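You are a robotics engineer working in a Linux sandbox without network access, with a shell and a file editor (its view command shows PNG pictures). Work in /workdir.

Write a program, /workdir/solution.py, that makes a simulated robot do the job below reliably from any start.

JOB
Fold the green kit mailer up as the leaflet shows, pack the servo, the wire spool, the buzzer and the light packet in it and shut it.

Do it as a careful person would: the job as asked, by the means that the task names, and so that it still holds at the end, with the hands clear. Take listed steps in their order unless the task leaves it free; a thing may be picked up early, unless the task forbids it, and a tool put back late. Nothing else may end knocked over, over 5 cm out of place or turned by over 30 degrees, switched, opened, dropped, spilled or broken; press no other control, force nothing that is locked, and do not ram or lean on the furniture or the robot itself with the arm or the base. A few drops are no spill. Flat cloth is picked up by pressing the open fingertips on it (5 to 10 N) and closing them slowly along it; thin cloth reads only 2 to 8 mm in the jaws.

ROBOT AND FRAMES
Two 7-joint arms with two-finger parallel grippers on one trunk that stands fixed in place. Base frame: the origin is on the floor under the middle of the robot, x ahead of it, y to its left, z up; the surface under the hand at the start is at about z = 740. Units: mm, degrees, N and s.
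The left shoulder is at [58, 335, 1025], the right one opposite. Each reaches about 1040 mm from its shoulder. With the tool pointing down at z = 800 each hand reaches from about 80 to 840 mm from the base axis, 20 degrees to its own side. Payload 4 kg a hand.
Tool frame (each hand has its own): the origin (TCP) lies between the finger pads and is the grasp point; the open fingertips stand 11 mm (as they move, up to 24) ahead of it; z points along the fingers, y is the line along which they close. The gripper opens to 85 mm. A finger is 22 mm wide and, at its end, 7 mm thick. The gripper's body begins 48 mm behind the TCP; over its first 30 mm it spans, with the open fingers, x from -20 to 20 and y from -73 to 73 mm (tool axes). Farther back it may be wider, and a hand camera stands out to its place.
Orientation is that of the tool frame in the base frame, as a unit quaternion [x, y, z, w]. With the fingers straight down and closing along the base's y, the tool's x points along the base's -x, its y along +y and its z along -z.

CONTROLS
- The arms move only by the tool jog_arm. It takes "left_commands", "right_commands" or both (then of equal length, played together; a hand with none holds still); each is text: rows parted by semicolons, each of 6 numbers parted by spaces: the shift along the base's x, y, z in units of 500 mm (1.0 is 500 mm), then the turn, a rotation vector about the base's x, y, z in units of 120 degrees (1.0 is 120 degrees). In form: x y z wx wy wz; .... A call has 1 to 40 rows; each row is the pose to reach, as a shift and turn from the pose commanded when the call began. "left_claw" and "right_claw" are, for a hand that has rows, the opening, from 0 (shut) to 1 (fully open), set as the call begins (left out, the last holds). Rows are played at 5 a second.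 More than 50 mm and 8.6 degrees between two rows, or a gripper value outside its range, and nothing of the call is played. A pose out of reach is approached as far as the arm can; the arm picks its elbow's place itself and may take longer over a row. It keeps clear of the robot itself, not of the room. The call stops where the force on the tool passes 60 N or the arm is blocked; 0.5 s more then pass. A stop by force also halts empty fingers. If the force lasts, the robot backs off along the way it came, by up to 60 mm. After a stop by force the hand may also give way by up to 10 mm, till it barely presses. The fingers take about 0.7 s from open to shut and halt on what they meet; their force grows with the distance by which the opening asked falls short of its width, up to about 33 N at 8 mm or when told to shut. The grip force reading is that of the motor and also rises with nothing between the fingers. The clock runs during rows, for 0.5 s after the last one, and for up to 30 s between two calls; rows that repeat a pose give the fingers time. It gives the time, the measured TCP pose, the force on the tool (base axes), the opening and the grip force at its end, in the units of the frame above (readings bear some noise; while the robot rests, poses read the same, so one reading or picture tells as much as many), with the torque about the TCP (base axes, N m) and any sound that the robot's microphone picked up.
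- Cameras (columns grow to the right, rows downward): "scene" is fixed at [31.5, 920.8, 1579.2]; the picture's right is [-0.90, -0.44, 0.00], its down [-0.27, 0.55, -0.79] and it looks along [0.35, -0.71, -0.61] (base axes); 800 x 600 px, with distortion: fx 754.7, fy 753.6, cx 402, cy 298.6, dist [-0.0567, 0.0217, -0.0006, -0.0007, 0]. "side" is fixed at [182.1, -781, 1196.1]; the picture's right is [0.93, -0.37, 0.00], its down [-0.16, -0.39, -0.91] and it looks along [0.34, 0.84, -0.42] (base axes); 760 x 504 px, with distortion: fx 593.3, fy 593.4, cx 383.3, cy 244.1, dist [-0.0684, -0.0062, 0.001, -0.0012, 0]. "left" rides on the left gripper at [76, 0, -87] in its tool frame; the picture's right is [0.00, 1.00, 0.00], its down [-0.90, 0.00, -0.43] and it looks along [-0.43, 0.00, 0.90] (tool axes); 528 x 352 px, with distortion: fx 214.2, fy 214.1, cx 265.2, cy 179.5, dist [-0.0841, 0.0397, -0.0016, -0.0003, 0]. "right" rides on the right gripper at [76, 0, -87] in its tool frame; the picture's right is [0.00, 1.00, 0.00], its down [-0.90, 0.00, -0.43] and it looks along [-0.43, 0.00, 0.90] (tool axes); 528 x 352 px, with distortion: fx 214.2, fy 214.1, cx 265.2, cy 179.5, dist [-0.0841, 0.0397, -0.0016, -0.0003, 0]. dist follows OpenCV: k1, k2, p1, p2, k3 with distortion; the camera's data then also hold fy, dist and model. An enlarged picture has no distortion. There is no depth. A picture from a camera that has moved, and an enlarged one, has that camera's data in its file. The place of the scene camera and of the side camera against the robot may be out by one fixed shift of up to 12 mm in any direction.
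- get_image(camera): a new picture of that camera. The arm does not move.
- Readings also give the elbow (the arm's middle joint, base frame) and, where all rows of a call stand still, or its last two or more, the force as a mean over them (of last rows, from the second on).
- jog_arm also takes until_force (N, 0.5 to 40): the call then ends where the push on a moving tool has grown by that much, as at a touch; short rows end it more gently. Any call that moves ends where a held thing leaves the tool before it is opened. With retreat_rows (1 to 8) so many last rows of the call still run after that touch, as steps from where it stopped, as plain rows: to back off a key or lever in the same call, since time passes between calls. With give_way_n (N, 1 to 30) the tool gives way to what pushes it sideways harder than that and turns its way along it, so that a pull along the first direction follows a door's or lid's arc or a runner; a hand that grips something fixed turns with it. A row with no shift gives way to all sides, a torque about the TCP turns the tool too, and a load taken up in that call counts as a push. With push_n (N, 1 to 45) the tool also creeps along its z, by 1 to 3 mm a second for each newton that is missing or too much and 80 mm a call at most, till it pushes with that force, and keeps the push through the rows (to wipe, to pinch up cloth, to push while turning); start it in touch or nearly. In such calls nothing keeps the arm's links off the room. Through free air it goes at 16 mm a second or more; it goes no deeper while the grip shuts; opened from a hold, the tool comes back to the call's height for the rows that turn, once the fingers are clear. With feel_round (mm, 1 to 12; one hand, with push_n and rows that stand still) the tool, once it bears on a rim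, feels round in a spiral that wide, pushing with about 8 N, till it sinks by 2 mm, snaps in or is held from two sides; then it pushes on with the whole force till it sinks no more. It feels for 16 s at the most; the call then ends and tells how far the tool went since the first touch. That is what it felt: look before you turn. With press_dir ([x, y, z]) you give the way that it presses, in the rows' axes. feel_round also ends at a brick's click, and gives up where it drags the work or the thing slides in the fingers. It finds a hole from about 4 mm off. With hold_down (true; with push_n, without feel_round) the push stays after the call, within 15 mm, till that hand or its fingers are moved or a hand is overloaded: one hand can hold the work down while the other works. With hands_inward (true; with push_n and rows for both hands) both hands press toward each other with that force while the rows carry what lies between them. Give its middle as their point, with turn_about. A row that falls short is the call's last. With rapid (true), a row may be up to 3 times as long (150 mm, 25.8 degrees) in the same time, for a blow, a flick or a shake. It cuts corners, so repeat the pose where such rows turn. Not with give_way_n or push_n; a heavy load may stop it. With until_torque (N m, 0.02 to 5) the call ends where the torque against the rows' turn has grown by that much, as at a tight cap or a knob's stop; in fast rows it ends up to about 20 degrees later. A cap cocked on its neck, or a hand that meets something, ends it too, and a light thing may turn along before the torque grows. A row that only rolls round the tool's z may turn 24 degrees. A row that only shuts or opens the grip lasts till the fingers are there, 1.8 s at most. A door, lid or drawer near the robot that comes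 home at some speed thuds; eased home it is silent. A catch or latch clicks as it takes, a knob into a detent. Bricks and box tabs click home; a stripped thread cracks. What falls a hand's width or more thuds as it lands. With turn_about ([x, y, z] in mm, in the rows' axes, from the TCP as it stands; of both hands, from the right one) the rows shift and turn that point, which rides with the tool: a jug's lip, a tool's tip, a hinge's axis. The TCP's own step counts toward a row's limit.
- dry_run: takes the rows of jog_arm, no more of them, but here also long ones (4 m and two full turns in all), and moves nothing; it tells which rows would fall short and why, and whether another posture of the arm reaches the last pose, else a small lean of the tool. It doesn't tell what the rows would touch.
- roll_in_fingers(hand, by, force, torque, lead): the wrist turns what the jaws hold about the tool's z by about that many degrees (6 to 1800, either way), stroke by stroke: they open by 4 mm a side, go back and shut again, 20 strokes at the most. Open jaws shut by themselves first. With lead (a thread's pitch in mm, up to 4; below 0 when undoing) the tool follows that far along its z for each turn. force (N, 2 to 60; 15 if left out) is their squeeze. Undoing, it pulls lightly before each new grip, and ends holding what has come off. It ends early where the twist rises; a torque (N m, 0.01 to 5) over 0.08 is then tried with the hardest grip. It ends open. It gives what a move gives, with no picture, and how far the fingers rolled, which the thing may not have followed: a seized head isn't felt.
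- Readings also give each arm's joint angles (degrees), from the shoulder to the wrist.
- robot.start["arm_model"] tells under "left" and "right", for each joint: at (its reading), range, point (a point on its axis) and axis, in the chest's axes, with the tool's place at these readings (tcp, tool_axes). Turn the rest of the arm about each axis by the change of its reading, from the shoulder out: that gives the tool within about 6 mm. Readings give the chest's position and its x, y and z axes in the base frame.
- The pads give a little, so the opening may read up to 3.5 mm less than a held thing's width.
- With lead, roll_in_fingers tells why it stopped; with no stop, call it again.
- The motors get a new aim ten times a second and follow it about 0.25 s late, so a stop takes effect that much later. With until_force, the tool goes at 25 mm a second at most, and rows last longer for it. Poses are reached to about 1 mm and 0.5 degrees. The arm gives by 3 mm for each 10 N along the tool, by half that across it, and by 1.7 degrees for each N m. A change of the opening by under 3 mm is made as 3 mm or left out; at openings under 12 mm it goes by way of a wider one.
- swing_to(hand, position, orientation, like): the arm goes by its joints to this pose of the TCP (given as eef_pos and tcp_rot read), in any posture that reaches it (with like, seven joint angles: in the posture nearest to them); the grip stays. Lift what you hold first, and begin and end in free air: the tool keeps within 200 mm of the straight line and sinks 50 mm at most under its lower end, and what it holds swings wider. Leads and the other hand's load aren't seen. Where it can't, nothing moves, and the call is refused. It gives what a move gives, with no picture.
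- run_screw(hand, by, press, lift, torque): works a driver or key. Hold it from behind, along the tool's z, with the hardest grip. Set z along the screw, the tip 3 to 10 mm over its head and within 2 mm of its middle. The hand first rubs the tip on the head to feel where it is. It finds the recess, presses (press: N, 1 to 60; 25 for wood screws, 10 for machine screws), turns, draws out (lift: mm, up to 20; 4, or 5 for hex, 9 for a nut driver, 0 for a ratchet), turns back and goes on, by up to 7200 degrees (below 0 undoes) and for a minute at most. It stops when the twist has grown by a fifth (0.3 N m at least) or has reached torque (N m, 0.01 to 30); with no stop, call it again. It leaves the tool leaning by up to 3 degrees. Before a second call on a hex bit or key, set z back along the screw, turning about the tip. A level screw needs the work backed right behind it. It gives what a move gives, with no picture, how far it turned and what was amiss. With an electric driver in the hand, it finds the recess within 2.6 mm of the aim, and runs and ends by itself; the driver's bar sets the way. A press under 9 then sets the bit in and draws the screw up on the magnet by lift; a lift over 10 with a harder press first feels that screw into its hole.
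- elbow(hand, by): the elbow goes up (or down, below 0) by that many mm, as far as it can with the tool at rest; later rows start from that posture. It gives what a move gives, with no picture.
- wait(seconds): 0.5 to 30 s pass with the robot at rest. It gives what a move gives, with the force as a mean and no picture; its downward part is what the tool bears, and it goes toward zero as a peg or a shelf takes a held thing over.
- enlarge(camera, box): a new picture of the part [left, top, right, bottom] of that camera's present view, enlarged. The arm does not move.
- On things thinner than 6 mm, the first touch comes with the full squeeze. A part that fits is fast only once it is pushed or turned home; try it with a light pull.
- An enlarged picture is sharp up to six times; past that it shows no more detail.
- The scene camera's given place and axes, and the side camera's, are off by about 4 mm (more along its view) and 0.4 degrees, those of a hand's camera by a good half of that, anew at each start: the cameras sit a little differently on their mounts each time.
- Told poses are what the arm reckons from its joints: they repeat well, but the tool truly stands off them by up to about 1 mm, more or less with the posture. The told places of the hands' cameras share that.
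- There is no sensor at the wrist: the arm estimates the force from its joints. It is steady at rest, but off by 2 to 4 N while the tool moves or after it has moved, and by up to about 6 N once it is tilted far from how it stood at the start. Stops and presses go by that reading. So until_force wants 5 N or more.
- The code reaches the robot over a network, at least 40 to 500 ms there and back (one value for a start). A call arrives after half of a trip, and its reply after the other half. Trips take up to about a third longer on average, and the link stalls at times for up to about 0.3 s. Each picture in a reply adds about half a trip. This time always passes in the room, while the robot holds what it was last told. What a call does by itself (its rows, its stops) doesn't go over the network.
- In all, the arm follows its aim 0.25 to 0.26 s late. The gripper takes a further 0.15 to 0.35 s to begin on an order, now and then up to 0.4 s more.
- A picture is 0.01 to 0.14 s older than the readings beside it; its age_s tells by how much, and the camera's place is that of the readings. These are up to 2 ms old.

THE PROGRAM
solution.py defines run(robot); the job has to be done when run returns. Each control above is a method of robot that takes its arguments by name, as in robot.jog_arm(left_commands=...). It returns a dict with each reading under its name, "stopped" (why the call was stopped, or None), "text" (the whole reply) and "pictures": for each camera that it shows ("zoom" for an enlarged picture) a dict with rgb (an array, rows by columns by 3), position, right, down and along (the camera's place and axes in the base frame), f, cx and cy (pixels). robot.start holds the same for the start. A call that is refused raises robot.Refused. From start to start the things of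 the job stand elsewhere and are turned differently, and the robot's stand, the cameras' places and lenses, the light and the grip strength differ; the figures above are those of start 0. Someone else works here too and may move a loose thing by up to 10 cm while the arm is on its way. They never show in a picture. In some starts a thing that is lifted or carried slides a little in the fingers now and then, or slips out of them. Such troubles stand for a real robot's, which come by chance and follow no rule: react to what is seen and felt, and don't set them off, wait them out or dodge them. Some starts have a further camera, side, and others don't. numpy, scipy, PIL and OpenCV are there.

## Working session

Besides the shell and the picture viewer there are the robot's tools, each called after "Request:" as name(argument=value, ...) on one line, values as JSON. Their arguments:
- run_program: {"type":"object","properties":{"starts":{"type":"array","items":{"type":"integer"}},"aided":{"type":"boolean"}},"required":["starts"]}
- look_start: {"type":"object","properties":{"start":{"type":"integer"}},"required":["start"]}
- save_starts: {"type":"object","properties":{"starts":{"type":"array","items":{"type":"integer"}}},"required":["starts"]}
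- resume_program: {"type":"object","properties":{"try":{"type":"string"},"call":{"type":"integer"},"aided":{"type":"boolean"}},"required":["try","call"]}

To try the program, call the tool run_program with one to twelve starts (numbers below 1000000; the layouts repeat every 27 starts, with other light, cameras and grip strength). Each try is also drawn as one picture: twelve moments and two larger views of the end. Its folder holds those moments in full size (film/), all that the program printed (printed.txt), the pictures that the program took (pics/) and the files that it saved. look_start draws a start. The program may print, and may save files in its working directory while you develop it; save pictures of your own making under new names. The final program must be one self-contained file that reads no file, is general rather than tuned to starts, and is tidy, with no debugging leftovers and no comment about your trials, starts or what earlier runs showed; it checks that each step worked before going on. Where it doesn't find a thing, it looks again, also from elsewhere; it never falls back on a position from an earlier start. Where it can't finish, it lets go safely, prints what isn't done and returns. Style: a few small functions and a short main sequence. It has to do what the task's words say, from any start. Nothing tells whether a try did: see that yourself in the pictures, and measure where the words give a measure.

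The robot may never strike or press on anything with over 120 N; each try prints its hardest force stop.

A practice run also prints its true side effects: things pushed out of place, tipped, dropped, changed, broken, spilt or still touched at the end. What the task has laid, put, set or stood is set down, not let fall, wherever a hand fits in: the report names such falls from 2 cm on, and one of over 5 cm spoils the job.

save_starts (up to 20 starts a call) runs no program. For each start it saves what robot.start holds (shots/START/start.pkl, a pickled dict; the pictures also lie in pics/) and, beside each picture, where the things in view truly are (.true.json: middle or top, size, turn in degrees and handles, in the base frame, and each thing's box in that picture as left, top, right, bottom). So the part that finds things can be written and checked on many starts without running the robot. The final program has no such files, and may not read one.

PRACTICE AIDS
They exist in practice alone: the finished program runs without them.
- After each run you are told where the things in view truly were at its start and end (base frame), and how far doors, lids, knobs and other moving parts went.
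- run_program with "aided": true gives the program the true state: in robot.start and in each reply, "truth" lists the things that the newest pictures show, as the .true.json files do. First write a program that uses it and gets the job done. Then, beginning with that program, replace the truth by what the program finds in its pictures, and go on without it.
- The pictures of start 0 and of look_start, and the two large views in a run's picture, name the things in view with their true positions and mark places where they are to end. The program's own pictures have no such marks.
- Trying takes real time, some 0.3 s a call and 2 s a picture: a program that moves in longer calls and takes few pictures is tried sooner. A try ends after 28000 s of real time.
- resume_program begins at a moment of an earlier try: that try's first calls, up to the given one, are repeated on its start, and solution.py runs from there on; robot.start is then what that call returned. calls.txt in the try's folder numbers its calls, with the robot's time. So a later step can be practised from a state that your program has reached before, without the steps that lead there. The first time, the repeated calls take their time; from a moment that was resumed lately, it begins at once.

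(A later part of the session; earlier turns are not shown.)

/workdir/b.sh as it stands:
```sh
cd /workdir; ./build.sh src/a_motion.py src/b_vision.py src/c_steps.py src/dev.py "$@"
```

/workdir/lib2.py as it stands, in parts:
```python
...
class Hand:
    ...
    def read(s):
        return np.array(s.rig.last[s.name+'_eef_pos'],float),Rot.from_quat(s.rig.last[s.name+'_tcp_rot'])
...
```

```bash
cd /workdir; sed -n 1,330p src/c_steps.py
```

```text
# ---------------------------------------------------------------- common moves

PARK = vec(-10, 255, 160)                   # beside the box, clear of the raised lid
VIEW = np.r_[PARK, 0, 35, 0]                # there, with the camera on the box
VIEW_POSTURE = [-58, 54, -80, 116, 30, 50, 146]


def travel(hand, pose, gap=None, height=150):
    """Rise, cross over and stop above `pose`."""
    now = hand.pose()
    pose = np.r_[pose, now[len(pose):]]
    over = np.r_[pose[:2], max(height, pose[2]), pose[3:]]
    start = vec(*now[:2], max(over[2], now[2]))
    hand.go(start, start, over, over, pose, gap=gap, fast=True)


def park(*hands, angles=VIEW[3:], gap=None):
    """Go out to the side, and undo any drift of the elbow there."""
    def way(now):
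        return vec(now[0], max(PARK[1], now[1]), max(now[2], 60)), PARK, np.r_[PARK, angles]

    hands[0].rig.go({hand: way(hand.pose()) for hand in hands}, gap, fast=True)
    for hand in hands:
        if angles[0] == 0 and abs(hand.reading('joint angles')[2] - VIEW_POSTURE[2]) > 15:
            hand.swing(VIEW_POSTURE)


def withdraw(hand, distance):
    """Waypoints that draw the hand back along its fingers."""
    now = hand.pose(actual=True)
    along = tool_axes(now[3:])[2]
    return now[:3] - along * 6, now[:3] - along * distance


def let_go(rig):
    """Take the holding hand away, tilted clear of the lid."""
    hand, rig.holder = rig.holder, None
    if hand:
        now = hand.pose(actual=True)
        along = tool_axes(now[3:])[2]
        hand.go(now[:3] - along * 6, *[now - np.r_[along * far + AHEAD * 12, 0, 0, 6] for far in (60, 105)])
        park(hand)


def retreat(rig):
    """Let go of everything and get both hands clear."""
    rig.holder = None
    for hand in sorted(rig.hands, key=lambda hand: hand.force()):
        hand.aim = hand.measured()
        now = hand.pose()
        if now[1] < 250 or now[2] < 150:
            hand.go(now, now, now, gap=hand.gap() + 14)
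            hand.go(*withdraw(hand, 110))
        park(hand)


def press(hand, pose, depth, gap, height=150, swerve=0):
    """Come in along the fingers until they touch at `pose`, then bear down by `depth`.

    Until it is low, the hand stays `swerve` degrees nearer to the robot, away from the lid.
    """
    along = tool_axes(pose[3:])[2]

    def back(distance):
        return np.r_[pose[:3] - along * distance, pose[3:]] - swerve * distance / 70 * vec(2, 0, 0, 0, 0, 1)

    travel(hand, back(70), gap, height)
    if pose[3] <= 180 and hand.reading('joint angles')[2] > -10:
        hand.swing([10, 45, -45, 100, 30, 50, 115 - pose[3]])
    down = np.r_[(along * [0.55, 0.55, 0] - UP) * depth, 0, 0, 0]
    hand.go(back(12), back(2), pose + down / 2, pose + down, pose + down)
    if hand.force() < depth:
        raise Failed('the %s hand found nothing to hold down' % hand.name)


def hold(hand, u, w, angles, gap, depth, height=150, swerve=0):
    """Pin flat card to the table with the fingertips."""
    x, y, z = tool_axes(angles)
    lift = CARD + abs(x[2]) * 11 + abs(y[2]) * (5 + gap / 2)
    press(hand, np.r_[vec(u, w, lift) + z * shortening(gap), angles], depth, gap, height, swerve)


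def see_held(hand):
    """Look at the mailer once the other hand has it, which is only right if the mailer has stayed put."""
    before = hand.rig.place
    see(hand)
    if np.linalg.norm(hand.rig.place - before) > 15:
        raise Failed('the mailer has moved')


def insist(hand, tries):
    """Make up for the arm's give, so that the finger really gets to where it was sent."""
    goal = hand.pose()[:3]
    for _ in range(tries):
        missing = goal - hand.pose(actual=True)[:3]
        if np.linalg.norm(missing) < 2 or hand.force() > 32:
            return
        further = hand.pose()[:3] + 0.8 * missing
        hand.go(further, further, step=4)


def slide(rig, x, u, w):
    """Slide the mailer to x, square before the robot, with a fingertip of each hand on its flat sides."""
    hands = rig.hands
    above = vec(u, w, max(hand.pose()[2] for hand in hands), 0, 0, 12)
    rig.go({hand: (above, above, vec(u, w, 30), vec(u, w, 30)) for hand in hands}, gap=0, fast=True)
    rig.go({hand: [vec(u, w, z) for z in (14, 6, -2, -2)] for hand in hands})
    shift, turn = rig.to_box(vec(x, 0, TABLE)) * 1.18, -rig.place[2] * 1.18     # the fingers creep on the card
    parts = np.linspace(0, 1, int(max(abs(turn) / 2, np.linalg.norm(shift) / 9)) + 2)[1:]

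    def finger(hand, part):
        turned = turn * part ** 1.5
        point = shift * part + about('z', turned).apply([u, w * hand.side, -2])
        return np.r_[point * [1, hand.side, 1], hand.side * turned]

    rig.go({hand: [finger(hand, part) for part in (*parts, 1)] for hand in hands})
    rig.go({hand: (finger(hand, 1)[:3] + UP * 10, finger(hand, 1)[:3] + UP * 74) for hand in hands})
    rig.place = vec(x, 0, 0)
    rig.state.update(zip(PLACE, rig.place))
    park(*hands)
    see(*hands)
    return np.all(abs(rig.place - [x, 0, 0]) < [15, 20, 4])


def pry(hand, edge, top, rest, preload=9, height=70):
    """Lift a flat panel by its cut edge with one finger pad, so that it stays a little off the table.

    edge(angle, out, up) is the hand's pose at the edge. Returns the table's height as the finger felt it.
    """
    for _ in range(4):
        travel(hand, edge(0, 9, 25), 85, height)
        hand.go(*[edge(0, 9, z) for z in (10, 3, -2, -2)])
        level = hand.pose(actual=True)[2] - edge(0, 0, 0)[2] - 0.5
        hand.go(edge(0, 4, level - 1.5), edge(0, -preload, level - 1.5), edge(0, -preload, level - 4.5),
                edge(0, -preload, level - 4.5), step=4)
        hand.go(*[edge(angle, -preload, level) for angle in np.linspace(0, top, 9)])
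        note(hand.rig, 'pried')  #dev
        if np.linalg.norm(hand.give()[:2]) > 1.7:
            back = [edge(angle, -preload, level) for angle in np.linspace(top, rest, 5)[1:]]
            hand.go(*back, edge(rest, 0, level), edge(rest, 10, level))
            return level
        hand.go(edge(top, 5, 15))
        preload += 1
    raise Failed('a panel could not be lifted off the table')


# ---------------------------------------------------------------- front and back walls

def past_upright(angle):
    """Where a fingertip, level with the hinge's axis at 0, bears on a wall that is bent past upright."""
    reach = np.interp(angle, (90, 125, 158), (51, 56, 48))
    return HINGE + reach * cos(angle) + CARD / 2 * sin(angle) + 11, reach * sin(angle) - CARD / 2 * cos(angle)


def overbend(hand, on_wall):
    """Bend a wall far enough that it springs back to upright."""
    hand.go(*[on_wall(angle) for angle in (90, 100, 110, 120, 130, 137, 143, 149, 153, 153)])
    insist(hand, 3)
    note(hand.rig, 'overbent')  #dev
    hand.rig.wait(5)
    hand.go(*[on_wall(angle) for angle in (145, 130, 115, 100, 90, 80)])


def raise_front(rig):
    holder, hand, w = rig.left, rig.right, 25
    hold(holder, 14, 15, (180, 0, 25), 85, 17)
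    see_held(hand)
    rig.expect(front=rig.state['front'])

    def edge(angle, out, up):
        point = vec(-HINGE - (WALL + out) * cos(angle), w, (WALL + out) * sin(angle) + up)
        return pad_at(point, (90, 0, -2.5), 85, -AHEAD)

    def under(angle):
        return vec(-HINGE - (WALL - 3) * cos(angle) - 12.4, w, max(3, WALL * sin(angle) - 12))

    def on_wall(angle):
        u, z = past_upright(angle)
        return vec(-u, w, z)

    if rig.state['front'] < 12:
        hand.go(vec(-80, 200, 130, 90, 0, 0), fast=True)
        pry(hand, edge, 35, 12)
        hand.go(edge(12, 10, 40), vec(-142, w, 45, 0, 0, -8), gap=0)
    else:
        hand.go(vec(-142, 200, 130, 0, 0, -8), vec(-142, w, 100), vec(-142, w, 45), gap=0)
    hand.go(vec(-140, w, 3), *[under(angle) for angle in (13, 20, 28, 36, 45, 55, 65, 77, 90)], step=12)
    overbend(hand, on_wall)
    hand.go(vec(-95, w, 55), vec(-95, w, 100), vec(-70, 200, 130))
    park(hand)
    holder.go(*withdraw(holder, 130))
    rig.expect(front=90, left_front_ear=-27, right_front_ear=-27)
    see(hand)
    return rig.state['front'] > 70


def lift_lid(rig):
    """Raise the back wall by the lid's wing, with the wing's far edge between the open fingers."""
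    holder, hand = rig.left, rig.right
    hold(holder, -8, -15, (0, 0, -12), 85, 16, height=125)
    see_held(hand)
    rig.expect(back=rig.state['back'], lid=rig.state['lid'])

    def wing(angle, out, up, deep=0, sag=None):
        slope = angle + (np.interp(angle, (0, 30, 90, 130), (0, 13, 13, 5)) if sag is None else sag)
        u, z = HINGE + WALL * cos(angle) + 92.5 * cos(slope), WALL * sin(angle) + 92.5 * sin(slope) + up
        deep = deep and np.interp(angle, (9, 40, 90, 125), (deep, 20, 20, 55))
        yaw = np.interp(angle, (0, 35, 80), (110, 106, 90))
        if slope < 90:
            point = vec(u, 114, z - deep) + vec(sin(yaw), -cos(yaw), 0) * out
        else:
            point = vec(u - deep * cos(slope), np.interp(angle, (90, 125), (114, 104)), z - deep * sin(slope))
        return pad_at(point, (yaw, np.interp(angle, (40, 80), (0.9, 15)), 2.4), 85, AHEAD)

    def fork(angle, sag=None, out=None):
        return wing(angle, np.interp(angle, (25, 55), (-4, 0)) if out is None else out, level, 15, sag)

    hand.go(vec(120, 230, 130, 110, 0, 0), fast=True)
    level = pry(hand, wing, 35, 9, preload=6, height=100)
    hand.go(fork(9, 0, 8), fork(9, 0, 1), fork(9, 0), fork(9, 0),
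            *[fork(angle, min(13, (angle - 9) * 0.8)) for angle in range(12, 41, 4)],
            *[fork(angle) for angle in range(45, 71, 5)])
    note(rig, '70')  #dev
    lowered = [fork(60, 10), fork(50, 6), fork(42, 3), fork(34, 0)]
    hand.go(*lowered, fork(34, 0, 5))
    holder.go(*withdraw(holder, 90), vec(-30, 100, 100), vec(-20, 203, 100, 0, 0, 0))
    hold(holder, 0, 203, (270, 8, 0), 60, 16, height=100)
    note(rig, 'switched')  #dev
    hand.go(*lowered[::-1], *[fork(angle) for angle in (70, 78, 86, 94, 102, 110, 118, 126, 133, 133)])
    note(rig, '133')  #dev
    hand.go(*[fork(angle) for angle in (120, 108, 96, 84, 72, 62)], wing(62, 0, 50), vec(150, 230, 200))


def raise_back(rig):
    holder, hand = rig.left, rig.right
    if rig.state['back'] < 40:
        lift_lid(rig)
        park(hand, gap=0)
        rig.expect(back=58, lid=-8, flap=0, left_back_ear=-15, right_back_ear=-15)
    else:
        park(*rig.hands, gap=0)
        hold(holder, 0, 203, (270, 8, 0), 60, 16, height=100)
    see(hand)
    if rig.state['back'] < 40:
        raise Failed('the back wall does not stay up')

    def on_wall(angle):
        u, z = past_upright(angle)
        return vec(u, 30, z, 180, 0, np.interp(angle, (95, 135), (24, 8)))

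    hand.go(vec(165, 240, 130, 180, 0, 24), fast=True)
    hand.go(vec(165, 30, 55), vec(130, 30, 50), vec(100, 30, 50), on_wall(80))
    overbend(hand, on_wall)
    hand.go(vec(110, 30, 55), vec(120, 260, 80))
    holder.go(*withdraw(holder, 110))
    park(*rig.hands)
    rig.expect(back=91, lid=0, left_back_ear=-35, right_back_ear=-35)
    see(*rig.hands)
    return rig.state['back'] > 72


def centre(rig):
    """Bring the mailer out to where the hands reach its sides."""
    return np.all(abs(rig.place - BENCH) < [20, 20, 4]) or slide(rig, BENCH[0], -12, 195)


# ---------------------------------------------------------------- ears and side walls

def work_side(hand):
    """See to it that the other hand holds the floor down, and look at the mailer."""
    rig, other = hand.rig, hand.rig.other(hand)
    if rig.holder is not other:
        let_go(rig)
        see(*rig.hands)
        park(other, angles=(270, 12, -6), gap=0)
        hold(other, -9, 50, (270, 12, 0), 0, 14, height=100, swerve=6)
        rig.holder = other
        see_held(hand)


def sweep(hand, hinge, end, start, top, dwell):
    """Push a panel that swings on an upright crease from `start` to `top` degrees with a leaning finger."""
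    def finger(angle, out=0):
        along, normal = vec(-end * sin(angle), cos(angle), 0), vec(end * cos(angle), sin(angle), 0)
        standoff = CARD / 2 + out + abs(normal[0]) * 11 + abs(normal[1]) * 4.2
        tilt = np.interp(angle, (90, 150), (0, -8)) if hinge[2] > WALL else 0
        return np.r_[hinge + along * np.interp(angle, (45, 100), (41, 36)) + normal * standoff, 0, 56, tilt]

    first = finger(start, 8)
    behind = first + [end * 28, 25, 10, 0, 0, 0]
    clear = behind + [0, 60, 50, 0, 0, 0]
    hand.go(vec(hand.pose()[0], *clear[1:]), clear, gap=0, fast=True)
    hand.go(behind, first, *[finger(angle) for angle in np.arange(start, top, 12)], finger(top))
    note(hand.rig, 'swept')  #dev
    hand.rig.wait(dwell)
    away = finger(60)[:3] + [0, 75, 50]
    hand.go(*[finger(angle) for angle in np.arange(top - 15, 60, -15)], finger(60), away)


def fold_ears(hand):
    work_side(hand)
    for end, ear in (-1, 'front_ear'), (1, 'back_ear'):
        if hand.angle(ear) < 50:
            sweep(hand, vec(end * 58.5, 95, 21), end, -42, 147, 3)
    park(hand)
    hand.expect(front_ear=83, back_ear=83)
    see(hand)
    return min(hand.angle('front_ear'), hand.angle('back_ear')) > 50


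def raise_side(hand):
    """Pry the inner wall off the table, get a finger under it and swing the side up."""
    work_side(hand)
    hand.expect(outer_wall=hand.angle('outer_wall'), inner_wall=hand.angle('inner_wall'))

    def edge(angle, out, up):
        return pad_at(vec(0, 165 + (WALL + out) * cos(angle), (WALL + out) * sin(angle) + up), (0, 2.5, 0), 85, OUT)

    def under(w, z, tilt=0):
        return pad_at(vec(0, w, z), (0, 45, tilt), 85, OUT)

    def arc(angle):
        reach = np.interp(angle, (60, 112), (109, 104))
        return under(98.5 + reach * cos(angle), 1.4 + reach * sin(angle), np.interp(angle, (30, 70), (0, -8)))

    if hand.angle('outer_wall') < 8:
        pry(hand, edge, 42, 15, preload=7, height=100)
        hand.go(edge(15, 14, 10))
    hand.go(under(245, 25), under(240, 7), under(226, 7), under(217, 7), under(208, 8), gap=85)
    hand.go(*[arc(angle) for angle in (*range(8, 49, 6), *range(49, 113, 7))])
```

```bash
cd /workdir; sed -n '331,$p' src/c_steps.py; cat src/dev.py
```

```text
    note(hand.rig, 'side')  #dev
    hand.go(*[arc(angle) for angle in range(105, 41, -9)], under(215, 110), under(235, 120))
    park(hand)
    hand.expect(outer_wall=43, wall_top=12, inner_wall=9)
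    see(hand)
    return hand.angle('outer_wall') > 25


def roll_side(hand):
    """Curl the inner wall over with the inner finger, squeeze it upright and drag it down till its tabs click."""
    rig = hand.rig

    def over(w, z):
        return pad_at(vec(0, w, z), (0, 45, -8), 62, -OUT)

    def astride(z, lean, gap, tilt=-8):
        return pad_at(vec(0, 100.5, z), (0, lean, tilt), gap, OUT)

    work_side(hand)
    clicks = rig.clicks
    hand.go(over(200, 130), over(200, 110), over(190, 88), gap=62)
    hand.go(over(150, 90), over(130, 98), over(110, 103), over(88, 104), over(68, 99), astride(47, 45, 62), step=12)
    for z, lean, gap in (44, 37, 57), (41.6, 28, 52), (38, 18, 47), (35, 8, 42), (30, 2, 36), (26, 0, 30), (26, 0, 22):
        hand.go(astride(z, lean, gap), astride(z, lean, gap), gap=gap)
    hand.go(*[astride(26, 0, 10)] * 5, gap=0)
    note(rig, 'squeezed')  #dev
    hand.go(astride(11, 0, 10), step=3)
    for _ in range(4):
        if rig.clicks < clicks + 2:
            hand.go(*[astride(10, 0, 10, tilt) for tilt in (-11, -14, -11, -8, -5, -2, -5, -8)])
            note(rig, 'dragged')  #dev
    hand.go(astride(25, 0, 10), step=5)
    hand.go(*[hand.pose()] * 4, gap=35)
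    hand.go(*withdraw(hand, 75))
    if rig.clicks < clicks + 2:
        hand.go(*[vec(0, 94, 90)] * 4, gap=0)
        hand.go(vec(0, 94, 70), *[vec(0, 94, 58)] * 3, step=4)
        note(rig, 'topped')  #dev
        hand.go(vec(0, 94, 110))
    park(hand)
    hand.expect(outer_wall=90, wall_top=90, inner_wall=90)
    see(hand)
    locked = rig.clicks > clicks and hand.angle('outer_wall') > 78
    if locked:
        hand.expect(False, outer_wall=90, wall_top=90, inner_wall=90, front_ear=90, back_ear=90)
    return locked


# ---------------------------------------------------------------- the parts

LOOK_IN = vec(-45, 70, 110, 90, 12, 0)      # the camera is over the open box
OBSTACLES = (vec(-60, -101, 0), vec(60, 101, 67)), (vec(45, -141, 66), vec(70, 141, 232))   # box and lid


def survey(rig):
    """Look the whole table over from above with both hands."""
    def way(hand, tilt):
        return vec(*hand.pose()[:2], 330), *[vec(10, 220, 330, 0, 0, tilt)] * 2

    rig.overview = []
    for tilt in 15, -15:
        rig.go({hand: way(hand, tilt) for hand in rig.hands}, gap=0, fast=True)
        rig.overview += [look(hand) for hand in rig.hands]


def spot_anywhere(rig, part):
    return spot(rig, rig.overview, part, vec(500, 0), (290, 590))


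def find_all(rig):
    for hand in rig.hands:
        if hand.reading('joint angles')[6] < 0:
            hand.swing(ELBOW_OUT, (vec(480, 260 * hand.side, 1020), DOWN))
    survey(rig)
    fit(rig, rig.overview)
    return all([spot_anywhere(rig, part) for part in rig.parts])


def walls_up(rig):
    return rig.state['back'] > 45


def in_box(rig, part):
    return walls_up(rig) and np.all(abs(rig.to_box(part.place)[:2]) < [HINGE, 95])


def find(hand, part):
    """Look for the part where it was last, in the box, and then all over the table."""
    rig = hand.rig
    u, w, _ = rig.to_box(part.place) * [1, hand.side, 1]
    stands = [(vec(u, w, 130, 0, 0, 0), part.place, 130, 0.9)]
    if walls_up(rig) and w < 220:
        stands = [(vec(min(u, 0), max(w, 150), 130, 0, 0, 0), part.place, 130, 0.9), (LOOK_IN, rig.place, 70, 0.84)]
    for pose, centre, radius, least in stands[::-1 if in_box(rig, part) else 1]:
        travel(hand, pose, 0 if pose is LOOK_IN else 85, pose[2])
        if spot(rig, [look(hand)], part, centre, radius, least):
            return
    park(hand)
    survey(rig)
    seen = spot_anywhere(rig, part)
    park(*rig.hands)
    raise Failed('the %s %s' % (part.name, 'has moved' if seen else 'is not seen'))


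def grip_pose(point, yaw, tilt):
    """Pose with the jaws along `yaw` and the hand tilted about that line."""
    angles = (about('z', yaw) * about('y', tilt)).as_euler('zyx', degrees=True)
    return np.r_[point, yaw + (angles[0] - yaw + 180) % 360 - 180, -angles[2], angles[1]]


def clear_of_box(pose, gap):
    x, y, z = tool_axes(pose[3:])
    balls = np.array(finger_balls(gap) + WRIST_BALLS)
    centres = pose[:3] + balls[:, :3] @ [x, y, -z]
    return all(np.all(np.linalg.norm(centres - np.clip(centres, low, high), axis=1) > balls[:, 3])
               for low, high in OBSTACLES)


def plan_grip(hand, part, any_way):
    """The grip that the part is packed with, or else any that is in reach, as (pose, tilt, width); or None."""
    rig = hand.rig
    point, inside = rig.to_box(part.place) * [1, hand.side, 1], in_box(rig, part)
    along = hand.side * (part.yaw - rig.place[2]) + 90
    ways = [(yaw, part.length) for yaw in (0, 90, 45, 135)] if part.round else [(along, part.length)]
    ways += [(along + 90, part.width)] * (any_way and not part.round)
    for tilt in (0, 14, -14, 24, -24, 35, -35) if any_way else [part.tilt]:
        for yaw, width in ways:
            low = 4 + 11 * abs(sin(tilt)) - shortening(width) + CARD * inside
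            pose = grip_pose(point + UP * low, (yaw + 30) % 180 - 30, tilt)
            if inside:
                free = abs(pose[3]) < 30 and abs(point[1]) < 46 and point[0] < 20 - part.tilt
            else:
                free = not walls_up(rig) or clear_of_box(pose, width + 20)
            if free and hand.reaches(pose):
                return pose, tilt, width
    return None


def grasp(hand, part, any_way):
    """Close the fingers on a part, after a last look from close by. Returns the grip as from `plan_grip`."""
    rig = hand.rig
    inside, grip = in_box(rig, part), plan_grip(hand, part, any_way)
    if grip:
        opening, expected = grip[2] + (12 if inside else 20), part.place
        above = grip[0] - np.r_[tool_axes(grip[0][3:])[2] * 60, 0, 0, 0]
        travel(hand, above, opening, 110)
        if not inside and spot(rig, [look(hand)], part, expected, 130):
            grip = np.linalg.norm(part.place - expected) < 15 and plan_grip(hand, part, any_way)
    if not grip:
        raise Failed('the %s cannot be gripped where it lies' % part.name)
    pose = grip[0]
    hand.go(*[pose - np.r_[tool_axes(pose[3:])[2] * far, 0, 0, 0] for far in (42, 22, 9, 0, 0)])
    hand.go(*[pose] * 4, gap=part.width - 18)
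    if not part.width - 10 < hand.gap() < grip[2] + 8:
        raise Failed('the fingers missed the %s' % part.name)
    return grip


def carry(hand, part, target, any_way=False):
    """Pick a part up and set it down at `target` (u, w) with the jaws along w.

    The part travels low, and rises only to pass the rim of the box.
    """
    rig = hand.rig
    outside, inwards = not in_box(rig, part), target[1] < 95
    start, tilt, _ = grasp(hand, part, any_way)
    low, least = 38, part.width - 10
    end = grip_pose(vec(*target, start[2] + CARD * (outside and inwards) + 0.3), 0, tilt)
    over = np.r_[(end[:3] - tool_axes(end[3:])[2] * 20 * inwards)[:2], 78 if inwards and outside else low, end[3:]]
    way = [vec(start[0], max(start[1], 220), low)] * int(outside and walls_up(rig))
    if inwards and outside:
        way += [np.r_[over[0], max(start[1], 220), low, end[3:]], vec(over[0], 185, low), vec(over[0], 165, over[2])]
    kept = hand.go(start[:3] + UP * 10, vec(*start[:2], low), *way, over, over, carrying=least)
    kept = kept and hand.go(end[:3] + UP * 25, end[:3] + UP * 8, end, end, carrying=least)
    now = hand.pose()
    part.place = rig.to_base(now[:3] * [1, hand.side, 0])
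    hand.go(now, now, now, gap=hand.gap() + 9)
    hand.go(now[:3] + UP * 25, vec(*(over if kept else now)[:2], max(110, now[2] + 25)))
    note(rig, part.name)  #dev
    if not kept:
        raise Failed('the %s slipped' % part.name)


def set_aside(hand, part):
    """Move a part to a bare spot beside the mailer."""
    rig = hand.rig
    view = [view for view in rig.overview if view.name == hand.name][-1]

    def cost(place):
        patch = cv2.GaussianBlur(view.plan(view.rgb, rig.state, place, 48, 0), (0, 0), 3)
        crowded = any(np.linalg.norm(other.place - place) < 95 for other in rig.parts if other is not part)
        return np.ptp(patch, axis=(0, 1)).max() / view.white + crowded + np.linalg.norm(place - part.place) / 1500

    place = min((vec(x, y * hand.side, TABLE) for x in range(470, 651, 30) for y in (355, 395, 435)), key=cost)
    carry(hand, part, rig.to_box(place)[:2] * [1, hand.side], any_way=True)


def nearer_hand(rig, part):
    return rig.left if part.place[1] > 0 else rig.right


def make_room(rig, part):
    """Move a part out of the space that the mailer and the hands need."""
    def out_of_the_way():
        x, y, _ = part.place
        return abs(y) > (320 if x < 600 else 230) and plan_grip(hand, part, False)

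    hand = nearer_hand(rig, part)
    if not out_of_the_way():
        find(hand, part)
        set_aside(hand, part)
        find(hand, part)
    return out_of_the_way()


def square(rig):
    """Slide the flat blank to where both hands can raise its walls, no further out than it lay."""
    rig.place = vec(*[rig.state[key] for key in PLACE])
    nearest = min(faces[..., 0].min() for faces in corners(rig.state).values())
    return slide(rig, np.clip(nearest + 123, 325, 415), 0, 150)


def calibrate(rig):
    """Find how the hands' cameras sit on their mounts, from views of the flat blank from opposite sides."""
    views = [look(hand) for hand in rig.hands]
    for pose in (-10, 150, 110, 0, 0, 0), (30, 150, 260), (110, 150, 260, 180), (110, 150, 110):
        rig.go({hand: [vec(*pose)] * 3 for hand in rig.hands}, fast=True)
        views += [look(hand) for hand in rig.hands]
    park(rig.right)
    rig.state, share = refine(views, rig.state, {**dict.fromkeys(PLACE, 10),
                                                 **{key: 3 if key[1] < 3 else 0.4 for key in MOUNTS}})
    compare(rig, rig.state, share)  #dev
    rig.place = vec(*[rig.state[key] for key in PLACE])
    return share > 0.6


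def pack(rig, part):
    """Put a part in its place in the box, and see from above that it lies there."""
    let_go(rig)
    rig.expect(False, front=90, back=90)
    hand = nearer_hand(rig, part)
    see(hand)
    find(hand, part)
    if not in_box(rig, part) and not plan_grip(hand, part, False):
        set_aside(hand, part)
        find(hand, part)
    carry(hand, part, vec(*part.target) * [1, hand.side])
    find(hand, part)
    park(hand)
    return np.all(abs(rig.to_box(part.place)[:2] - part.target) < [6, 12])


# ---------------------------------------------------------------- the lid

def pinch_front(hand):
    """Take hold of the front wall, so that the box cannot turn."""
    grip = vec(-HINGE - 1.5, 4, 38, 90, 10, 0)
    hand.go(np.r_[PARK, grip[3:]], grip + [0, 20, 122, 0, 0, 0], gap=30, fast=True)
    hand.go(grip[:3] + [0, 8, 45], grip, grip)
    hand.go(*[grip] * 4, gap=0)
    hand.go(*[grip[:3] - UP * 6] * 2)


def work_lid(hand):
    """See to it that the other hand presses on top of a side wall, clear of the lid, and look at the mailer."""
    rig, other = hand.rig, hand.rig.other(hand)
    if rig.holder is not other:
        see(*rig.hands)
        press(other, pad_at(vec(-15, 97, 66), (0, 30, 0), 85, -OUT), 13, 85, 130)
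        rig.holder = other
        see_held(hand)


def lid_point(lean, along=LID):
    """A point on the lid when it leans forward of upright by `lean`."""
    return vec(HINGE - along * sin(lean), 0, CARD / 2 + WALL + along * cos(lean))


def fold_wing(hand):
    rig, holder = hand.rig, hand.rig.other(hand)
    see(*rig.hands)
    pinch_front(holder)
    see_held(hand)
    hand.expect(wing=92)
    sweep(hand, lid_point(rig.state['lid'], 46) + OUT * 86.5, 1, -8, 168, 4)
    park(hand)
    holder.go(*[holder.pose()] * 3, gap=30)
    holder.go(*withdraw(holder, 140))
    park(holder)
    see(*rig.hands)
    return hand.angle('wing') > 75


def crease_flap(hand):
    """Pinch the tuck flap from above and bend it forward."""
    rig = hand.rig
    work_lid(hand)
    start = rig.state['lid']

    def pinch(lean, flap, along=21):
        return np.r_[lid_point(lean) + vec(-along * sin(flap), 20, along * cos(flap)), 90, 0, -flap]

    high = pinch(start, start, 85)
    hand.go(vec(*PARK[:2], high[2]), np.r_[high[0], 200, high[2:]], high, high, gap=45, fast=True)
    hand.go(pinch(start, start, 45), pinch(start, start))
    hand.go(*[pinch(start, start)] * 4, gap=0)
    bend = [pinch(start + (-18 - start) * part, start + (62 - start) * part) for part in np.linspace(0, 1, 12)]
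    hand.go(*bend)
    note(rig, 'creased')  #dev
    hand.go(*[pinch(-18 + 12 * part, 62 - 24 * part) for part in np.linspace(0, 1, 4)])
    clear = pinch(-6, 38, 85)
    hand.go(*[pinch(-6, 38)] * 3, clear, np.r_[clear[:5], 0], gap=45)
    park(hand)
    rig.expect(flap=41)
    see(hand)
    return rig.state['flap'] > 25


def shut_lid(hand):
    """Steer the flap in behind the front wall with one finger; the other finger then presses the lid home."""
    rig, gap, w = hand.rig, 50, 20
    work_lid(hand)
    lean, flap = rig.state['lid'], rig.state['flap']

    def on_flap(lean, flap, out=0):
        heading = lean + flap
        tilt = np.interp(heading, (35, 105, 140, 165), (15, 0, -12, -16))
        normal = vec(cos(heading), 0, sin(heading))
        out += CARD / 2 + 7 * max(0, sin(90 - tilt - heading))
        point = lid_point(lean) + 38 * vec(-sin(heading), 0, cos(heading)) + normal * out + OUT * w
        return pad_at(point, (90, 0, tilt), gap, -AHEAD)

    def on_lid(lean, along, tilt):
        point = lid_point(lean, along) + vec(cos(lean), 0, sin(lean)) * CARD / 2 + OUT * w
        return pad_at(point, (90, 0, tilt), gap, AHEAD)

    high = on_flap(lean, flap, 10) + np.r_[UP * 50, 0, 0, 0]
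    hand.go(vec(*PARK[:2], high[2]), np.r_[high[0], 200, high[2:]], high, high, gap=gap, fast=True)
    hand.go(on_flap(lean, flap, 10), on_flap(lean, flap), on_flap(lean + 8, 60), on_flap(18, 84), step=8)
    note(rig, 'shutting')  #dev
    for angles in (34, 100), (46, 109), (53, 112), (59, 111), (64, 108):
        firm = on_flap(*angles) - np.r_[hand.give()[0], np.zeros(5)]
        hand.go(firm, firm, step=6)
        note(rig, 'shutting')  #dev
    peek(rig)  #dev
    hand.go(on_lid(70, 66, -10), on_lid(78, 78, 0), step=5)
    note(rig, 'entered')  #dev
    hand.go(on_lid(85, 84, 0), on_lid(95, 85, 0), on_lid(95, 85, 0), step=5)
    note(rig, 'pressed')  #dev
    peek(rig)  #dev
    rig.wait(10)
    hand.go(*withdraw(hand, 120))
    park(hand)
    let_go(rig)
    rig.wait(5)
    rig.expect(lid=90, flap=88)
    see(*rig.hands)
    peek(rig)  #dev
    return rig.state['lid'] > 84


# ---------------------------------------------------------------- the job

def attempt(rig, step, *arguments):
    """Make a step until its own check says that it has worked."""
    for _ in range(4):
        try:
            if step(*arguments):
                return True
            log('!', '%.0f' % rig.reply['time_s'], 'CHECK FAILED', step.__name__)  #dev
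        except (Failed, rig.robot.Refused) as trouble:
            print('Trouble:', trouble)
            log('!', '%.0f' % rig.reply['time_s'], 'TROUBLE', step.__name__, trouble)  #dev
            retreat(rig)
    return False


def run(robot):
    rig = Rig(robot)
    begin(rig)  #dev
    left, right = rig.hands
    steps = [
        ('find the mailer and the parts', find_all, rig),
        *[('move the %s aside' % part.name, make_room, rig, part) for part in rig.parts],
        ('square the blank', square, rig),
        ('measure the blank', calibrate, rig),
        ('raise the front wall', raise_front, rig),
        ('raise the back wall', raise_back, rig),
        ('centre the mailer', centre, rig),
        *[('fold the %s ears in' % hand.name, fold_ears, hand) for hand in (right, left)],
        *[('raise the %s side' % hand.name, raise_side, hand) for hand in (left, right)],
        *[('roll the %s side in' % hand.name, roll_side, hand) for hand in (right, left)],
        *[('pack the %s' % part.name, pack, rig, part) for part in rig.parts],
        *[('bend the %s wing' % hand.name, fold_wing, hand) for hand in (left, right)],
        ('bend the tuck flap', crease_flap, right),
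        ('shut the lid', shut_lid, right),
    ]
    steps = select(rig, steps)  #dev
    for number, (what, step, *arguments) in enumerate(steps):
        checkpoint(rig, what)  #dev
        if not attempt(rig, step, *arguments):
            retreat(rig)
            print('Not done:', '; '.join(name for name, *_ in steps[number:]))
            return
    print('The mailer is folded, packed and shut.')
import pickle, time, sys
def log(*a): open('log.txt','a').write(' '.join(str(x) for x in a)+'\n')
def trace(rig, rows, stopped):
    f=sys._getframe(2)
    while f.f_code.co_name=='go': f=f.f_back
    extra=[l for l in rig.reply['text'].split('\n') if not l.startswith(('left_','right_','chest','time_s')) and 'joints allow' not in l and 'stops so far' not in l and l.strip()]
    big=any(np.linalg.norm(h.give())>3 and h.force()<4 for h in rows)
    log('!' if extra or big else '.','%.0f'%rig.reply['time_s'],f.f_code.co_name,*['%s %s F%s e%s g%.0f j%s'%(h.name[0],' '.join('%.1f'%x if i<3 else '%.0f'%x for i,x in enumerate(h.pose(True))),
        np.round(rig.turn.inv().apply(h.reading('force'))*[1,h.side,1]).astype(int),np.round(h.give(),1),h.gap(),np.round(h.reading('joint angles')).astype(int)) for h in rows],*[e[:200] for e in extra])
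ABB={'FW':'front','BW':'back','L':'lid','TF':'flap',**{s+a:n+p for s,n in (('L','left_'),('R','right_')) for a,p in (('FE','front_ear'),('BE','back_ear'),('LW','wing'),('OW','outer_wall'),('WT','wall_top'),('IW','inner_wall'))}}
FRESH={}; NOW=[0]; CALLS=[0]
def truth(reply):
    fresh={}
    for t in reply.get('truth') or []:
        n=t['name']
        if n=='green kit mailer': fresh['box']=t
        elif n.startswith('green') and 'now' in t: fresh[''.join(w[0] for w in n.split()[3:]).upper()]=t['now']
        elif n in ('servo','wire spool','buzzer','light packet'): fresh[n]=t
    return fresh
def note(rig, name=''):
    f=truth(rig.reply); o=[]
    for k,t in f.items():
        if k=='box': o.insert(0,'box %d %d yaw %d'%(*t['centre'][:2],t['yaw']+90)+(' tilt %d'%t['tilt'] if t['tilt'] else ''))
        elif k in ABB:
            if abs(t)>2: o.append('%s %.0f'%(k,t))
        elif k==name or abs(rig.to_box(t['centre'])[1])<120: o.append('%s(%d %d %d)'%(k[:3],*rig.to_box(t['centre'])))
    if o: log('T','%.0f'%rig.reply['time_s'],name,':','; '.join(o))
COUNT=[0]
def keep(rig, name, reply, key=None):
    COUNT[0]+=1; p=dict(reply['pictures'][key or name]); fresh=truth(reply)
    if reply['time_s']-NOW[0]>3: FRESH.clear()
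    FRESH.update(fresh); NOW[0]=reply['time_s']
    f=sys._getframe(1); names=[]
    while f: names.append(f.f_code.co_name); f=f.f_back
    step=names[names.index('attempt')-1] if 'attempt' in names else 'x'
    n='s%03d_%s_%s'%(COUNT[0],step,name[0])
    cv2.imwrite(n+'.jpg',p['rgb'][:,:,::-1])
    if not key: pickle.dump(dict(pic=p,truth=fresh,state=dict(rig.state),loose=set(rig.loose),tool={h.name:(h.measured()[0],h.measured()[1].as_matrix(),h.gap()) for h in rig.hands}),open(n+'.pkl','wb'))
def compare(rig, st, share):
    b=FRESH.get('box'); o='s%03d q%.2f (%.1f %.1f %.1f)'%(COUNT[0],share,st['x'],st['y'],st['yaw'])
    if b: o+=' err(%.1f %.1f %.1f)'%(st['x']-b['centre'][0],st['y']-b['centre'][1],st['yaw']-b['yaw']-90)
    o+=''.join(' %s%.0f'%(k,st[n])+('[%.0f]'%FRESH[k] if k in FRESH and abs(FRESH[k]-st[n])>3 else '') for k,n in ABB.items() if n in rig.loose)
    if sys._getframe(1).f_code.co_name=='calibrate': o+=' mounts '+str(np.round([st[k] for k in MOUNTS],2))
    log('V','%.0f'%NOW[0],o)
def compare_part(part, likeness, place, yaw):
    t=FRESH.get(part.name); o='s%03d %s %.2f'%(COUNT[0],part.name[:3],likeness)
    if likeness:
        o+=' (%.0f %.0f %d)'%(*place[:2],yaw)
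        if t: o+=' err%s'%np.round(place[:2]-t['centre'][:2]-(3.5*vec(-sin(t['yaw']),cos(t['yaw'])) if part.name=='servo' else 0),1)+('' if part.round else ' %d'%((yaw-t['yaw']+90)%180-90))
    log('P','%.0f'%NOW[0],o)
CAMS={}
def peek(rig, name='peek'):
    cam='side' if 'side' in CAMS else 'scene'
    if cam not in CAMS: return
    p=CAMS[cam]
    d=rig.to_base(vec(0,0,70))-p['position']; z=d@p['along']; u=p['cx']+p['f']*(d@p['right'])/z; v=p['cy']+p['f']*(d@p['down'])/z; w=190*p['f']/z; H,W=p['rgb'].shape[:2]
    box=[int(max(0,u-w)),int(max(0,v-w*H/W)),int(min(W,u+w)),int(min(H,v+w*H/W))]
    if box[2]-box[0]>30 and box[3]-box[1]>30: keep(rig,name,rig.robot.enlarge(camera=cam,box=box),'zoom')
class Counted:
    def __init__(s,r): s.r=r; s.Refused=r.Refused; s.start=r.start
    def __getattr__(s,n):
        def call(**k):
            CALLS[0]+=1; return getattr(s.r,n)(**k)
        return call
def begin(rig):
    CAMS.update(rig.robot.start.get('pictures') or {}); rig.robot=Counted(rig.robot)
def checkpoint(rig, what):
    log('S','%.0f'%rig.reply['time_s'],'call',CALLS[0],what)
    pickle.dump(dict(state=rig.state,loose=rig.loose,place=rig.place,holder=rig.holder and rig.holder.name,clicks=rig.clicks,parts=[(p.place,p.yaw) for p in rig.parts],
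        hands=[(h.aim[0],h.aim[1].as_quat(),h.yaw) for h in rig.hands],cams={k:{**{a:p[a] for a in ('position','right','down','along','f','cx','cy')},'rgb':p['rgb'].shape} for k,p in CAMS.items()}),open('c%03d.ck'%CALLS[0],'wb'))
def select(rig, steps): return steps
```

```bash
cd /workdir; ./b.sh; python3 -c "import ast;ast.parse(open('solution.py').read())"; ls runs | tail -3
```

```text
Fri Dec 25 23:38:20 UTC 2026
044_start23
044_start7
045_start7
```

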